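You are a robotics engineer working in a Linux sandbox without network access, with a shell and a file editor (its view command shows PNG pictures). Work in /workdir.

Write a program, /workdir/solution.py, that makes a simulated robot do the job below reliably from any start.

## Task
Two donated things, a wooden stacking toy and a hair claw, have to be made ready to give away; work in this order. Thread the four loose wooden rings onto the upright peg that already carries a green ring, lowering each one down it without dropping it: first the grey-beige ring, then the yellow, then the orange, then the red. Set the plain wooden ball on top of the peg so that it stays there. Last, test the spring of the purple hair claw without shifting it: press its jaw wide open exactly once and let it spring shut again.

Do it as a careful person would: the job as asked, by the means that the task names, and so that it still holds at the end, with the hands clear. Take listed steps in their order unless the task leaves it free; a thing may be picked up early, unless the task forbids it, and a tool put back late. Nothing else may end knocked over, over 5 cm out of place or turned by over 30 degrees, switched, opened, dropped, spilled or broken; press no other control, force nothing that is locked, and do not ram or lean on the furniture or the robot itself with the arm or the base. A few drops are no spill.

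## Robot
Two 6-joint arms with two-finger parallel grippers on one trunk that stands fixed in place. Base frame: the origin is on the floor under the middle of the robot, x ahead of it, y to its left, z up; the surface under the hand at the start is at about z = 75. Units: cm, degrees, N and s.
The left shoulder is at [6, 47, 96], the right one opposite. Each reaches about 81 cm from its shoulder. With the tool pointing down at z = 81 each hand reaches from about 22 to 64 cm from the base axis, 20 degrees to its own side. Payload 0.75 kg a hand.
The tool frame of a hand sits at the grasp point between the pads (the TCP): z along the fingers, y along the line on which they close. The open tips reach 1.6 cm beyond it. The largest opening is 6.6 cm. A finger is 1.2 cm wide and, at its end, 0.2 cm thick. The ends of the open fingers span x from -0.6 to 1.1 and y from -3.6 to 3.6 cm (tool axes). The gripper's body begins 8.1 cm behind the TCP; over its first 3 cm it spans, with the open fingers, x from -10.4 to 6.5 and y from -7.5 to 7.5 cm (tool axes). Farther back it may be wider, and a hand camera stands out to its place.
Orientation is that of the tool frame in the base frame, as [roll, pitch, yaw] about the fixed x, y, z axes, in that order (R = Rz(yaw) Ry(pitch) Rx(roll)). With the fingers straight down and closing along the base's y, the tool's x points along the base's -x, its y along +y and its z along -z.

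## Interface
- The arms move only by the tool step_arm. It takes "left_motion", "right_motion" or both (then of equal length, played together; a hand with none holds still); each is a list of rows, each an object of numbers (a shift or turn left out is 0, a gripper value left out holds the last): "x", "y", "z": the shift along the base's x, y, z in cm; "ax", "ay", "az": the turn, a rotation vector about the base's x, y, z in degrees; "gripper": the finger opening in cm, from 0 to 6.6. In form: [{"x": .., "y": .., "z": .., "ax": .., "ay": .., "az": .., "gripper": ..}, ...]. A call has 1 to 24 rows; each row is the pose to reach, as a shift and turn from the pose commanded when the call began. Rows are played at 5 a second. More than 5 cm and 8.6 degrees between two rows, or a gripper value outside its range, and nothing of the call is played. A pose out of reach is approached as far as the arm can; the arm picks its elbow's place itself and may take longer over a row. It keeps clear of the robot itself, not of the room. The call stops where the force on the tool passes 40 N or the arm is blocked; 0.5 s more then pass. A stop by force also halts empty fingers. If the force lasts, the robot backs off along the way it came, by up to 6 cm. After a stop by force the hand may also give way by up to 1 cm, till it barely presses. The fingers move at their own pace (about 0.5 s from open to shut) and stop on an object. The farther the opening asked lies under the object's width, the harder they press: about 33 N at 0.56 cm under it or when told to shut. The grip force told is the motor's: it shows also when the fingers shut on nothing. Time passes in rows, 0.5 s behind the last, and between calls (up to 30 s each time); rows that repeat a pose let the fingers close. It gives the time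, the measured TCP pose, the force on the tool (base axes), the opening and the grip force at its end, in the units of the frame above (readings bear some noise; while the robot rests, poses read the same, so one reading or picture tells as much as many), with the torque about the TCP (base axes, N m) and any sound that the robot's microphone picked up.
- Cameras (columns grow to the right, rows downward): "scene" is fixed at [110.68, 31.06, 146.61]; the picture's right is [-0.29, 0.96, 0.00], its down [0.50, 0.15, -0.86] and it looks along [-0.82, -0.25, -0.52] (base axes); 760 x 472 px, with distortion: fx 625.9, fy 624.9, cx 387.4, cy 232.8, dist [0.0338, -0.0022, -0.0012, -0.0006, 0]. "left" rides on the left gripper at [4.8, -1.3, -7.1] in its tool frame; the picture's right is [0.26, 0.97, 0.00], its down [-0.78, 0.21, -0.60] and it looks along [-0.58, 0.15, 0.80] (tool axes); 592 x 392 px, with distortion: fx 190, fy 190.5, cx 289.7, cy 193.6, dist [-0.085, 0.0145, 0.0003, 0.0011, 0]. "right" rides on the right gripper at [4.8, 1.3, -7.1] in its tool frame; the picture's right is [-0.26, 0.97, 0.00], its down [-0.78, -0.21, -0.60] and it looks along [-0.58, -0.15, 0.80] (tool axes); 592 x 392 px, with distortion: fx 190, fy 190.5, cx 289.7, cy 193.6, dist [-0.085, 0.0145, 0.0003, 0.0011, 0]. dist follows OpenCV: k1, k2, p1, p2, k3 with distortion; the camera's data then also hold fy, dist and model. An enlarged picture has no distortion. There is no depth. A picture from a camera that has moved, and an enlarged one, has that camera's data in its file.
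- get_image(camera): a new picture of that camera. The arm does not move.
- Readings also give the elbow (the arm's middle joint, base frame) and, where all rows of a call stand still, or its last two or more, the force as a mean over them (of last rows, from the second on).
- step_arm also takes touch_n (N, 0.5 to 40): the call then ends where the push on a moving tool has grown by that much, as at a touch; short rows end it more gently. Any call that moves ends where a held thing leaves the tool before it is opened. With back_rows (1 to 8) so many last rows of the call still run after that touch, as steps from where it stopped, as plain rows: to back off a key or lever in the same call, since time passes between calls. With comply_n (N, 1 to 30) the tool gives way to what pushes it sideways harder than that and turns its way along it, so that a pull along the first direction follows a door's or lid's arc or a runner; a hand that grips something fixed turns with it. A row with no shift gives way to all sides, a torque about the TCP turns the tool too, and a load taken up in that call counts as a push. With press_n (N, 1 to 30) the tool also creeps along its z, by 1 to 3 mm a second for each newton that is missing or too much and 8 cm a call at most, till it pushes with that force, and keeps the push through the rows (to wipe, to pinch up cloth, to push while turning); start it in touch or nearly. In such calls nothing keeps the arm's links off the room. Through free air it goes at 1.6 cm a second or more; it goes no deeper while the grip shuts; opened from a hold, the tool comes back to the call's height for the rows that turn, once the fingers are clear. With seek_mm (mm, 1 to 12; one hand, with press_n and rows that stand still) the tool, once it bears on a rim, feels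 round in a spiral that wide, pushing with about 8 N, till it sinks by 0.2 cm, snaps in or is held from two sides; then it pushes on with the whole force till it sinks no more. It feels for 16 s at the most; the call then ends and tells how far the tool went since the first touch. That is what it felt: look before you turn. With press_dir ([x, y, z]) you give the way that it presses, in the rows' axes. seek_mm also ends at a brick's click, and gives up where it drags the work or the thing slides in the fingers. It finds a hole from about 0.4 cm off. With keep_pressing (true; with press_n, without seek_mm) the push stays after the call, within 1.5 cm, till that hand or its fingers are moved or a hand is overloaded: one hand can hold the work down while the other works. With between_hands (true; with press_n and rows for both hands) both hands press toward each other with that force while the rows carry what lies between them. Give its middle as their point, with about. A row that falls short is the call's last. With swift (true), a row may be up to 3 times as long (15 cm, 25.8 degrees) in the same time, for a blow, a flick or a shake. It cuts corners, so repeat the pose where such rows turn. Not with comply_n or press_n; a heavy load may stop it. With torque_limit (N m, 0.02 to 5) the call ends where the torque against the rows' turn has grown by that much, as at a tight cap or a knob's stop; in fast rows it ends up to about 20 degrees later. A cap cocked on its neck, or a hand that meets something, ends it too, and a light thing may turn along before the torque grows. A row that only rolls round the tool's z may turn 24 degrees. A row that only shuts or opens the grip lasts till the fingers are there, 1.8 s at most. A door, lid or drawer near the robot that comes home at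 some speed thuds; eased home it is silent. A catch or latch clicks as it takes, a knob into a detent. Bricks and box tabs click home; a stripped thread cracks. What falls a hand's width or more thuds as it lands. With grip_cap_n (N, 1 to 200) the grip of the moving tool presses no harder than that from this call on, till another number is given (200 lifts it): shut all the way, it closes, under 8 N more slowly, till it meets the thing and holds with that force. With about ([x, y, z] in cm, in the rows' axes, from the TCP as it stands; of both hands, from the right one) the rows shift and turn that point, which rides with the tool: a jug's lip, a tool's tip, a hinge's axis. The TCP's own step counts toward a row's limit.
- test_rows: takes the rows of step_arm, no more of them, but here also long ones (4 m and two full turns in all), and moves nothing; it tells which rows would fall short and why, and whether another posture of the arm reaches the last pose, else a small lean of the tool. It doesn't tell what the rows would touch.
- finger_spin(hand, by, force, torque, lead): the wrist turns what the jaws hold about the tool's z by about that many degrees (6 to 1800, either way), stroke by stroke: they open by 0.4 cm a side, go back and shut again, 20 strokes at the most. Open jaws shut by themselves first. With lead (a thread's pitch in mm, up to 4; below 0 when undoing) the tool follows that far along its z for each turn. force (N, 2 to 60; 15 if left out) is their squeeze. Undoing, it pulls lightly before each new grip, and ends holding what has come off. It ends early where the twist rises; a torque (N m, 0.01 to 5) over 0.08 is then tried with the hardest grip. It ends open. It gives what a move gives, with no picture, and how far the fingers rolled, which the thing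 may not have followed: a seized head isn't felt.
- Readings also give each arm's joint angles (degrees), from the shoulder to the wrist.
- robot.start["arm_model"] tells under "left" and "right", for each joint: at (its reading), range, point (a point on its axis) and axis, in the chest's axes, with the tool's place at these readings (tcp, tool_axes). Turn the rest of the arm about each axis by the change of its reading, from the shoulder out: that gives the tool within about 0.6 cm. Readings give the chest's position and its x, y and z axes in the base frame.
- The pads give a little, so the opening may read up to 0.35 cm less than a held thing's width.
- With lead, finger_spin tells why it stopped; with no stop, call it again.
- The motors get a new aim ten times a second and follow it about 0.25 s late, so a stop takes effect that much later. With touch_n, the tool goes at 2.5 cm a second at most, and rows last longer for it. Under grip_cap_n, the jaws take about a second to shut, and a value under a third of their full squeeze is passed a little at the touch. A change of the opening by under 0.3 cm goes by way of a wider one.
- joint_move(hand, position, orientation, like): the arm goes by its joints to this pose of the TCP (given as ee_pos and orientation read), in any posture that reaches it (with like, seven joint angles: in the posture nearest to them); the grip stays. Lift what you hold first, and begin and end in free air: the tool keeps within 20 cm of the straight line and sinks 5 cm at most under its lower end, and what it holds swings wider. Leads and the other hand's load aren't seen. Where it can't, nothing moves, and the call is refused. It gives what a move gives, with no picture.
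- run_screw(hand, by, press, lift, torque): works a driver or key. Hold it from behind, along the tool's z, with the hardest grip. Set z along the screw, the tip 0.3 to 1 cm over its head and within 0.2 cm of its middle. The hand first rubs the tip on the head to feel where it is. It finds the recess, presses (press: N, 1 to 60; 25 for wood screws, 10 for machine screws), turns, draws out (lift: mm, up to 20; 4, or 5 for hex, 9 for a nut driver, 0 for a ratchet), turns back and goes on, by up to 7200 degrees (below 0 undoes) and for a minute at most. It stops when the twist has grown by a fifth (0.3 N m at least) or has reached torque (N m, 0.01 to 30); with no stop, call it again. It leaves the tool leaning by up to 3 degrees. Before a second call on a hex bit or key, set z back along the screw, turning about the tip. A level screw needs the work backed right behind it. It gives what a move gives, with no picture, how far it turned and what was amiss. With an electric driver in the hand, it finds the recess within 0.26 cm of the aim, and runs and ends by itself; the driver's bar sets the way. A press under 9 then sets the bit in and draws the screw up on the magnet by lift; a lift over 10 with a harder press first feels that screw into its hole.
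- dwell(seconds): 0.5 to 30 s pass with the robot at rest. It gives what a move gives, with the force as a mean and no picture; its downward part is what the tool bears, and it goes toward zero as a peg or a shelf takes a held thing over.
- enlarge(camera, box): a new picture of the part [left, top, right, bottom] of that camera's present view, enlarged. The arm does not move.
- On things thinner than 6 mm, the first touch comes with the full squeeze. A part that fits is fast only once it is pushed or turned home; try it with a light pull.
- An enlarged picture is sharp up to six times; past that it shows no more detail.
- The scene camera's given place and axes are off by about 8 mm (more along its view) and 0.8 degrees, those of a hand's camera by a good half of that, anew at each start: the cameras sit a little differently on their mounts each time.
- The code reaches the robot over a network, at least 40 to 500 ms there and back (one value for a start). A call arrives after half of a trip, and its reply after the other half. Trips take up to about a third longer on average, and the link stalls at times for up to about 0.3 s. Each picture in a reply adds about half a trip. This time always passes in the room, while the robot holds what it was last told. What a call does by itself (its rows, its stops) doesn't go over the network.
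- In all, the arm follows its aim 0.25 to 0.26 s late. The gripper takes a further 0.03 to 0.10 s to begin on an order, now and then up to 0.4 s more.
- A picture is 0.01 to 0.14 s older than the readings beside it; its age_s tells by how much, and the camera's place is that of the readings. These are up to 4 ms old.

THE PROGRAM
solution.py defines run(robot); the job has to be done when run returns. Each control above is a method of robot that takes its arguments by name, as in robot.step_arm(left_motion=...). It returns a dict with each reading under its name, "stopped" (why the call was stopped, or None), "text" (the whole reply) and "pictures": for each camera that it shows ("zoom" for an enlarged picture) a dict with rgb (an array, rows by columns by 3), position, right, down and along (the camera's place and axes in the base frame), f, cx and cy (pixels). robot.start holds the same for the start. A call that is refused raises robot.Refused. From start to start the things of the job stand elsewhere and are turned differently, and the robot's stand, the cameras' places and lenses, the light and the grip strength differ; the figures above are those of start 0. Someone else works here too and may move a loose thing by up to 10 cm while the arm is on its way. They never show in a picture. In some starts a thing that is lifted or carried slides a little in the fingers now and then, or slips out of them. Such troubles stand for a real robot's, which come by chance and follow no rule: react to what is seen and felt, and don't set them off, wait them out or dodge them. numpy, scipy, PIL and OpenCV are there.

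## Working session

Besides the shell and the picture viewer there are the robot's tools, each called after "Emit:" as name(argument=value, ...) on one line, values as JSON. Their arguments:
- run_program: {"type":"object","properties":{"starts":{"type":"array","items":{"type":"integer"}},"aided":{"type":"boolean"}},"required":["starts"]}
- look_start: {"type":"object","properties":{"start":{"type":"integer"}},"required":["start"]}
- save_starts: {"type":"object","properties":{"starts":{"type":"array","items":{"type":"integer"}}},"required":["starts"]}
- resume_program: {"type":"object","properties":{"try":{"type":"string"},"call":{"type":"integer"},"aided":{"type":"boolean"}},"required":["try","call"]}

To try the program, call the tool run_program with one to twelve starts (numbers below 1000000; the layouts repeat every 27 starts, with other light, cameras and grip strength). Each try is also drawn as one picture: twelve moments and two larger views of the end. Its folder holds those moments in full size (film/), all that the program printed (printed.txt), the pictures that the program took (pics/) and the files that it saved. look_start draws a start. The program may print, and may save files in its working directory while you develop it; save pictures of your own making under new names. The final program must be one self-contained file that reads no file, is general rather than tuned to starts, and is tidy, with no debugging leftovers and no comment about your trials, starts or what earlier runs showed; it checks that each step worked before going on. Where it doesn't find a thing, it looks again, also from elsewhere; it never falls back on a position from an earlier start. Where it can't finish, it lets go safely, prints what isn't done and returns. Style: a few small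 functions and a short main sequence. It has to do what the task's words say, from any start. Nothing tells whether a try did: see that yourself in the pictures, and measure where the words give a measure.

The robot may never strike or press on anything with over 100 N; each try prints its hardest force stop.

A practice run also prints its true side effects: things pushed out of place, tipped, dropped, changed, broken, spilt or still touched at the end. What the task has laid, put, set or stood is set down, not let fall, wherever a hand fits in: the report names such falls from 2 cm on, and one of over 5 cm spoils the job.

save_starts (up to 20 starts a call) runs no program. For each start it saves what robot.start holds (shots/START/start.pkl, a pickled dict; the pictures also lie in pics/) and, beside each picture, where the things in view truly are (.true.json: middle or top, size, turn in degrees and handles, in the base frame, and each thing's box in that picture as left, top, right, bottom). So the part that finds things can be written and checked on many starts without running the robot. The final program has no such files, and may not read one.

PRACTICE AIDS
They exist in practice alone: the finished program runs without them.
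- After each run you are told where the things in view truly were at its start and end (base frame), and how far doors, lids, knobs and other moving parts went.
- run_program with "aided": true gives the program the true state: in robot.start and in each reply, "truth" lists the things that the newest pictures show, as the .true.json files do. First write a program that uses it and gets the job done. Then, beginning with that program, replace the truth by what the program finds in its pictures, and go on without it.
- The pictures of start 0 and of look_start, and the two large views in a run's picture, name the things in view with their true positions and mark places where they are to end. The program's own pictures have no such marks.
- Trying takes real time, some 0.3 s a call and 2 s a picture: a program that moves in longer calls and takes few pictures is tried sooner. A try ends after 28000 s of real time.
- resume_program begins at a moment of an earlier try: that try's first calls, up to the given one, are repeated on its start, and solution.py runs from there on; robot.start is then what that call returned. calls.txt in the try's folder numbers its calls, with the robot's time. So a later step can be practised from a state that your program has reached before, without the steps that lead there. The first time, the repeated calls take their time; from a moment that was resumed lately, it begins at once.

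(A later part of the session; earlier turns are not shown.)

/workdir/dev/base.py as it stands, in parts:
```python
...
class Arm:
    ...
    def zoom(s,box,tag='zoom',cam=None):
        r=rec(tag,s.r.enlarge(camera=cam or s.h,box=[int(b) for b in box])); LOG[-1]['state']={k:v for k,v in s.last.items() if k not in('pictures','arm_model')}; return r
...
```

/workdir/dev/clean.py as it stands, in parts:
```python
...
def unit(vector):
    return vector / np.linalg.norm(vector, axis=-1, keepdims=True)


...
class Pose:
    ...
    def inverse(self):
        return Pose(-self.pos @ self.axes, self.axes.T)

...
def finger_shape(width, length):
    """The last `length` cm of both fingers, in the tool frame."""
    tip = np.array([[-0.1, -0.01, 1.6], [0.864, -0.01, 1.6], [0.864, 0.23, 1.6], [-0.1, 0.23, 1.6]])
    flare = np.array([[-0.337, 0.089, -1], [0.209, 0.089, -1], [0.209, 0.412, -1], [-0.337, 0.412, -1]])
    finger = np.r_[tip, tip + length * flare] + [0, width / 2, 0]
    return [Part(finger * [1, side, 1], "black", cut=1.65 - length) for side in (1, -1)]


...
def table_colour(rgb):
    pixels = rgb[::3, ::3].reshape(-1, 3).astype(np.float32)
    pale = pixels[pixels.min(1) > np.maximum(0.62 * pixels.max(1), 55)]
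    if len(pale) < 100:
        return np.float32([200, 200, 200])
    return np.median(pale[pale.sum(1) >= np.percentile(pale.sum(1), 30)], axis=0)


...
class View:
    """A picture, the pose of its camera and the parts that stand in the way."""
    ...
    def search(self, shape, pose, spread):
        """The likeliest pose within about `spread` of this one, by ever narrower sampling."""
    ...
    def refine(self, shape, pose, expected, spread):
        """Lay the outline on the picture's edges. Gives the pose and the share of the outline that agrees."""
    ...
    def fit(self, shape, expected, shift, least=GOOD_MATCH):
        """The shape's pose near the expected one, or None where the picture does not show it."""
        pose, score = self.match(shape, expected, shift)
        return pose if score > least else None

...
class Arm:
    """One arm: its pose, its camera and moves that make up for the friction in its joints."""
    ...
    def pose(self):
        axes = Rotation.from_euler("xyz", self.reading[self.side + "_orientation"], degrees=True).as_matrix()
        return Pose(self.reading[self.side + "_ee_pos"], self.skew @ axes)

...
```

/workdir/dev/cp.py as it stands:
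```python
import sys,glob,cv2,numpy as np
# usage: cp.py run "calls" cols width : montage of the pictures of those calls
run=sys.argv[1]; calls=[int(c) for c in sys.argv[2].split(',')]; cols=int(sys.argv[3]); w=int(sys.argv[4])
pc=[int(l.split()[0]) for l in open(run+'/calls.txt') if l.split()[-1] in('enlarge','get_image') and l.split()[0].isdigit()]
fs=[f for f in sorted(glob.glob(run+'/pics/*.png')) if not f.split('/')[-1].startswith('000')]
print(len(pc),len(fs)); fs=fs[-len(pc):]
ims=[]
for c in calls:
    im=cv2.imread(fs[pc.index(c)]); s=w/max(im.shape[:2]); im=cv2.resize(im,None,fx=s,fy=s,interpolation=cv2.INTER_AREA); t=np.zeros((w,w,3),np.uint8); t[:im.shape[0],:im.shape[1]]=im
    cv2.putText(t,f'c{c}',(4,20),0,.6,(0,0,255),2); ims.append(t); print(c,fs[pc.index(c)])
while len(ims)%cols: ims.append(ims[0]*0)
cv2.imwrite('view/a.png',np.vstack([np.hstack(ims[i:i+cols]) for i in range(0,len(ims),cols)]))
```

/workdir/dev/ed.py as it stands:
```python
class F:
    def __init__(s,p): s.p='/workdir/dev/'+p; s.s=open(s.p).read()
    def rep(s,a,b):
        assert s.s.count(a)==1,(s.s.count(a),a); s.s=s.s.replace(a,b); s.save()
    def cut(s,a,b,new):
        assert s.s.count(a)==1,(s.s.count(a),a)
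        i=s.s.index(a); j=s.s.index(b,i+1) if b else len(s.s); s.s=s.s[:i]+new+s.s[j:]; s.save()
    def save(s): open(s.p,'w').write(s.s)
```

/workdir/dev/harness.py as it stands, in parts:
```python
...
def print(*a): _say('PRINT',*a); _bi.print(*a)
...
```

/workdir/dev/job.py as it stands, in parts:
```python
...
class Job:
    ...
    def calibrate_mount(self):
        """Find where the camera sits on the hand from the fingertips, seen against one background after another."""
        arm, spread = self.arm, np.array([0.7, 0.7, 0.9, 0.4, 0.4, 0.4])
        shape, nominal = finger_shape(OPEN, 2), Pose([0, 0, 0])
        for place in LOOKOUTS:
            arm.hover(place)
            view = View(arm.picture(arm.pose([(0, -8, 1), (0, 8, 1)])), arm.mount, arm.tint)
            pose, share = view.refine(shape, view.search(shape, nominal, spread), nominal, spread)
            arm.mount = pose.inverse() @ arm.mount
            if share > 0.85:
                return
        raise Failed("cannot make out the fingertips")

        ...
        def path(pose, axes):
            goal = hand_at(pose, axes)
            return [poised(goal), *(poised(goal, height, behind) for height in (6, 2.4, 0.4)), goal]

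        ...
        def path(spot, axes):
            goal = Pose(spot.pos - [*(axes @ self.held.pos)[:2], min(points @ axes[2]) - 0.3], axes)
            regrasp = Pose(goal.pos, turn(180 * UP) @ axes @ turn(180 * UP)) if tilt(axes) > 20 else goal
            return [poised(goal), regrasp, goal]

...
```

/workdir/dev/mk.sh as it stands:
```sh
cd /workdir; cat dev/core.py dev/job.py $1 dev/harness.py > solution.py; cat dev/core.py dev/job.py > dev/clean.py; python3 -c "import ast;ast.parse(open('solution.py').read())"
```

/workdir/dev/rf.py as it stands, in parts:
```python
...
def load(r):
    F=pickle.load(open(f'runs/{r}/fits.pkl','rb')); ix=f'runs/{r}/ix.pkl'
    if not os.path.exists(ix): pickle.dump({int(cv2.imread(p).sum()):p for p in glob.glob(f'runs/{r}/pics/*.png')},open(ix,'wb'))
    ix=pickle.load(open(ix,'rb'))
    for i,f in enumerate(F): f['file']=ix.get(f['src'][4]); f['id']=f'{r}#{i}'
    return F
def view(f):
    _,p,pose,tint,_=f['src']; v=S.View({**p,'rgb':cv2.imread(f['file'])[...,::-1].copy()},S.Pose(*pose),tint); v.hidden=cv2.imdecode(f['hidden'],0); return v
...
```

```bash
cd /workdir/dev; python3 - <<'E'
from ed import F
F('job.py').rep("""            arm.mount = pose.inverse() @ arm.mount
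            if share > 0.85:
                return
""","""            if share > 0.7:
                arm.mount = pose.inverse() @ arm.mount
                return
""")
E
cd ..; sh dev/mk.sh; cat > /tmp/f2.py <<'E'
import pickle,json,sys,cv2,numpy as np,glob
sys.path.insert(0,'dev')
import clean as N, final_v4 as O
np.set_printoptions(precision=2,suppress=True,linewidth=200)
class R: pass
r=R(); r.start=pickle.load(open('shots/1019/start.pkl','rb'))
for d in sorted(glob.glob('runs/04[02]*')):
    f=sorted(glob.glob(d+'/pics/*zoom.png'))[1]; p=json.load(open(f[:-3]+'json')); p['rgb']=cv2.imread(f)[...,::-1].copy(); o=[]
    for C,l,sp in ((O,4,[.6,.6,.7]),(N,2,[.7,.7,.9])):
        v=C.View(p,C.Arm(r,'right').mount,C.unit(C.table_colour(p['rgb']))); sp=np.r_[sp,.4,.4,.4]; sh,nom=C.finger_shape(C.OPEN,l),C.Pose([0,0,0])
        o.append(v.refine(sh,v.search(sh,nom,sp),nom,sp))
    print(d[5:],round(o[0][1],2),round(o[1][1],2),o[0][0]([.4,0,1.2])-o[1][0]([.4,0,1.2]))
E
python3 /tmp/f2.py
```

```text
040_start1000 1.0 0.99 [-0. -0.  0.]
040_start1001 1.0 1.0 [-0.  0.  0.]
040_start1002 0.99 0.99 [-0. -0.  0.]
040_start1003 0.98 0.96 [ 0. -0.  0.]
040_start1004 1.0 1.0 [-0.    0.    0.01]
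040_start1005 0.99 0.98 [-0.  0. -0.]
040_start1006 1.0 0.99 [-0.  0.  0.]
040_start1007 0.61 1.0 [-0.22 -0.29  0.72]
040_start1008 1.0 1.0 [-0.  0.  0.]
040_start1009 1.0 1.0 [-0.  0.  0.]
040_start1010 1.0 0.98 [-0.  0.  0.]
040_start1011 1.0 1.0 [-0.  0.  0.]
042_start1012 1.0 1.0 [-0. -0.  0.]
042_start1013 0.99 1.0 [-0. -0.  0.]
042_start1014 1.0 1.0 [-0.    0.    0.01]
042_start1015 0.79 1.0 [-0.18  0.09  0.51]
042_start1016 1.0 1.0 [-0. -0.  0.]
042_start1017 0.62 0.63 [ 0.08 -0.42 -0.19]
042_start1018 1.0 0.7 [ 0.24 -0.17 -0.76]
042_start1019 0.0 1.0 [ 0.   -0.   -0.01]
042_start1020 0.98 0.98 [-0. -0.  0.]
042_start1021 0.65 1.0 [-0.13 -0.17  0.39]
042_start1022 1.0 1.0 [-0. -0.  0.]
042_start1023 1.0 1.0 [-0.    0.    0.01]
```

Emit:
run_program(starts=[1019,1014,1021], aided=true)

```text
start 1019: the program ran to its end; ended at 393 s after 241 calls; force stops 0; side effects: none; picture: runs/045_start1019/film.png
truly, at the start (base frame, cm): stacking ring middle [53.4, -17.3, 75.9], turned -99.0 degrees; stacking peg middle [34.4, -25.3, 81.3], turned 171.0 degrees; stacking ring middle [39.2, -8.5, 75.9], turned -116.0 degrees; stacking ring middle [34.0, -37.5, 75.9], turned 105.0 degrees; stacking ring middle [25.1, -29.4, 75.9], turned -81.0 degrees; wooden ball middle [49.7, 0.1, 77.2], turned 152.0 degrees; hair claw jaw middle [30.8, 0.0, 76.7], turned to -0.0 degrees (shut 0.0, open 60.0); gift box lid middle [49.9, 27.0, 83.9], turned -88.0 degrees; packing card middle [42.0, 59.0, 75.0], turned -90.0 degrees; ink pad middle [54.0, 55.0, 75.8], turned -90.0 degrees; rubber stamp middle [52.0, 65.0, 78.9], turned -90.0 degrees; gift box middle [49.9, 27.0, 79.8], turned -88.0 degrees; kitchen scale tare button middle [63.4,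 51.5, 76.9], slid to -0.0 (shut 0.0, open 0.2); stacking ring middle [34.4, -25.3, 77.7], turned 171.0 degrees; kitchen scale middle [72.0, 57.0, 75.9], turned -90.0 degrees; nail polish bottle cap middle [48.1, -56.7, 79.5], turned -90.0 degrees
truly, at the end (base frame, cm): stacking ring middle [34.3, -25.4, 79.6], turned -121.0 degrees; stacking peg middle [34.4, -25.3, 81.3], turned 171.0 degrees; stacking ring middle [34.2, -25.4, 81.4], turned -88.0 degrees; stacking ring middle [34.2, -25.3, 83.3], turned 35.0 degrees; stacking ring middle [34.2, -25.3, 85.1], turned 144.0 degrees; wooden ball middle [34.3, -25.3, 88.3], turned 153.0 degrees; hair claw jaw middle [30.9, 0.0, 76.7], turned to -0.0 degrees (shut 0.0, open 60.0); hair claw middle [28.5, 0.0, 77.2], turned -90.0 degrees; gift box lid middle [49.9, 27.0, 83.9], turned -88.0 degrees; stacking ring middle [34.4, -25.3, 77.7], turned 171.0 degrees; packing card middle [42.0, 59.0, 75.0], turned -90.0 degrees; ink pad middle [54.0, 55.0, 75.8], turned -90.0 degrees; gift box middle [49.9, 27.0, 79.8], turned -88.0 degrees; rubber stamp middle [52.0, 65.0, 78.9], turned -90.0 degrees; kitchen scale tare button middle [63.4, 51.5, 76.9], slid to -0.0 (shut 0.0, open 0.2); song book middle [51.1, -33.0, 75.6], turned -102.0 degrees
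truly, parts that move: hair claw jaw turns from 0 (shut) to 60 (open) degrees: -0 at the start, -0 to 60 on the way, -0 at the end; kitchen scale tare button slides from 0 (shut) to 2 (open) mm: -0 at the start, -0 to -0 on the way, -0 at the end; rear wheels turns from 0 (shut) to 360 (open) degrees: -0 at the start, -0 to -0 on the way, -0 at the end; front wheels turns from 0 (shut) to 360 (open) degrees: -0 at the start, -0 to -0 on the way, -0 at the end

start 1014: the program ran to its end; ended at 386 s after 226 calls; force stops 0; side effects: none; picture: runs/045_start1014/film.png
truly, at the start (base frame, cm): stacking ring middle [61.3, -17.2, 75.9], turned -33.0 degrees; stacking peg middle [44.0, -23.0, 81.3], turned -90.0 degrees; stacking ring middle [47.0, -11.3, 75.9], turned 166.0 degrees; stacking ring middle [44.9, -31.8, 75.9], turned 155.0 degrees; stacking ring middle [33.4, -26.4, 75.9], turned 93.0 degrees; wooden ball middle [52.6, 2.3, 77.2], turned -150.0 degrees; hair claw jaw middle [40.8, 0.0, 76.7], turned to -0.0 degrees (shut 0.0, open 60.0); hair claw middle [38.4, 0.0, 77.2], turned -90.0 degrees; stacking ring middle [44.0, -23.0, 77.7], turned -90.0 degrees
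truly, at the end (base frame, cm): stacking ring middle [43.8, -23.1, 79.6], turned -47.0 degrees; stacking peg middle [43.9, -23.0, 81.3], turned -90.0 degrees; stacking ring middle [43.7, -23.1, 81.4], turned 158.0 degrees; stacking ring middle [43.8, -23.1, 83.3], turned 107.0 degrees; stacking ring middle [43.9, -23.0, 85.1], turned 160.0 degrees; wooden ball middle [44.0, -23.0, 88.3], turned -165.0 degrees; hair claw jaw middle [40.9, -0.2, 76.7], turned to -0.0 degrees (shut 0.0, open 60.0); hair claw middle [38.5, -0.2, 77.2], turned -90.0 degrees; stacking ring middle [43.9, -23.1, 77.7], turned -90.0 degrees; gift box lid middle [59.9, 27.0, 83.9], turned -88.0 degrees; packing card middle [52.0, 59.0, 75.0], turned -90.0 degrees; gift box middle [59.9, 27.0, 79.8], turned -88.0 degrees; ink pad middle [64.0, 55.0, 75.8], turned -90.0 degrees; rubber stamp middle [62.0, 65.0, 78.9], turned -90.0 degrees; song book middle [61.1, -33.0, 75.6], turned -102.0 degrees
truly, parts that move: hair claw jaw turns from 0 (shut) to 60 (open) degrees: -0 at the start, -0 to 60 on the way, -0 at the end; rear wheels turns from 0 (shut) to 360 (open) degrees: -0 at the start, -0 to -0 on the way, -0 at the end; front wheels turns from 0 (shut) to 360 (open) degrees: -0 at the start, -0 to -0 on the way, -0 at the end

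start 1021: the program ran to its end; ended at 384 s after 231 calls; force stops 0; side effects: none; picture: runs/045_start1021/film.png
truly, at the start (base frame, cm): stacking ring middle [62.6, -16.4, 75.9], turned 112.0 degrees; stacking peg middle [44.3, -25.0, 81.3], turned 87.0 degrees; stacking ring middle [52.2, -10.4, 75.9], turned -114.0 degrees; stacking ring middle [46.5, -36.7, 75.9], turned 62.0 degrees; stacking ring middle [27.8, -25.9, 75.9], turned -115.0 degrees; wooden ball middle [56.9, 3.1, 77.2], turned 27.0 degrees; hair claw jaw middle [40.8, 0.0, 76.7], turned to -0.0 degrees (shut 0.0, open 60.0); hair claw middle [38.4, 0.0, 77.2], turned -90.0 degrees; stacking ring middle [44.3, -25.0, 77.7], turned 87.0 degrees
truly, at the end (base frame, cm): stacking ring middle [44.1, -25.2, 79.6], turned 113.0 degrees; stacking peg middle [44.2, -25.1, 81.3], turned 87.0 degrees; stacking ring middle [44.0, -25.1, 81.4], turned -121.0 degrees; stacking ring middle [44.1, -25.1, 83.3], turned 16.0 degrees; stacking ring middle [44.0, -25.0, 85.1], turned 148.0 degrees; wooden ball middle [44.1, -25.0, 88.3], turned -17.0 degrees; hair claw jaw middle [40.7, 0.1, 76.7], turned to -0.0 degrees (shut 0.0, open 60.0); hair claw middle [38.3, 0.1, 77.2], turned -90.0 degrees; stacking ring middle [44.2, -25.1, 77.7], turned 86.0 degrees; gift box lid middle [59.9, 27.0, 83.9], turned -88.0 degrees; packing card middle [52.0, 59.0, 75.0], turned -90.0 degrees; gift box middle [59.9, 27.0, 79.8], turned -88.0 degrees; ink pad middle [64.0, 55.0, 75.8], turned -90.0 degrees; rubber stamp middle [62.0, 65.0, 78.9], turned -90.0 degrees; song book middle [61.1, -33.0, 75.6], turned -102.0 degrees
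truly, parts that move: hair claw jaw turns from 0 (shut) to 60 (open) degrees: -0 at the start, -0 to 60 on the way, -0 at the end; rear wheels turns from 0 (shut) to 360 (open) degrees: -0 at the start, -0 to -0 on the way, -0 at the end; front wheels turns from 0 (shut) to 360 (open) degrees: -0 at the start, -0 to -0 on the way, -0 at the end
```

```bash
cd /workdir/dev; python3 - <<'E'
from ed import F
F('job.py').rep("""            pose, share = view.refine(shape, view.search(shape, nominal, spread), nominal, spread)
            if share > 0.7:
""","""            guesses = [view.search(shape, nominal, scope * spread) for scope in (0.5, 0.8, 1.1, 1.4)]
            pose, share = max((view.refine(shape, guess, nominal, spread) for guess in guesses), key=lambda fit: fit[1])
            if share > 0.83:
""")
E
cd ..; sh dev/mk.sh; cat > /tmp/f3.py <<'E'
import pickle,json,sys,cv2,numpy as np,glob
sys.path.insert(0,'dev')
import clean as C
np.set_printoptions(precision=2,suppress=True,linewidth=200)
class R: pass
r=R(); r.start=pickle.load(open('shots/1019/start.pkl','rb')); rg=np.random.default_rng(0)
for d in sorted(glob.glob('runs/04[025]*')):
    new='045' in d; f=sorted(glob.glob(d+'/pics/*zoom.png'))[0 if new else 1]; p=json.load(open(f[:-3]+'json')); p['rgb']=cv2.imread(f)[...,::-1].copy()
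    for k in range(6 if new else 1):
        v=C.View(p,C.Arm(r,'right').mount+rg.normal(0,.6,3)*(k>0),C.unit(C.table_colour(p['rgb']))); sp=np.r_[.7,.7,.9,.4,.4,.4]; sh,nom=C.finger_shape(C.OPEN,2),C.Pose([0,0,0])
        S=np.array([v.refine(sh,v.search(sh,nom,sp*s),nom,sp)[1] for s in (.5,.8,1.1,1.4)])
        if S.min()<.95 or new and not k: print(d[5:],k,S)
E
python3 /tmp/f3.py; python3 dev/t_mount.py | cut -c1-130 | grep -E '^ |False' | awk '{print $NF}' | sort | uniq -c; python3 dev/cp.py runs/045_start1019 "2,3" 2 600
```

```text
040_start1000 0 [0.69 0.99 0.98 0.99]
040_start1006 0 [0.8  0.99 0.99 0.99]
042_start1014 0 [0.99 0.77 1.   1.  ]
042_start1015 0 [0.77 1.   1.   1.  ]
042_start1016 0 [0.75 1.   1.   1.  ]
042_start1017 0 [0.55 0.63 1.   1.  ]
042_start1018 0 [0.54 0.68 0.68 1.  ]
045_start1014 0 [0.99 0.99 0.99 0.99]
045_start1019 0 [0.96 0.96 0.96 0.96]
045_start1021 0 [0.99 0.99 0.99 0.99]
      9 0
    132 0.00
     45 0.01
      2 0.02
      1 0.03
      1 0.44
      2 0.58
      1 0.59
      1 0.74
      1 0.74,
      1 0.76,
      1 0.8
      1 0.8,
      1 0.81,
      1 0.82,
      1 0.83
      1 0.83,
      1 0.95
      1 2.6
80 80
2 runs/045_start1019/pics/002_zoom.png
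3 runs/045_start1019/pics/003_zoom.png
```

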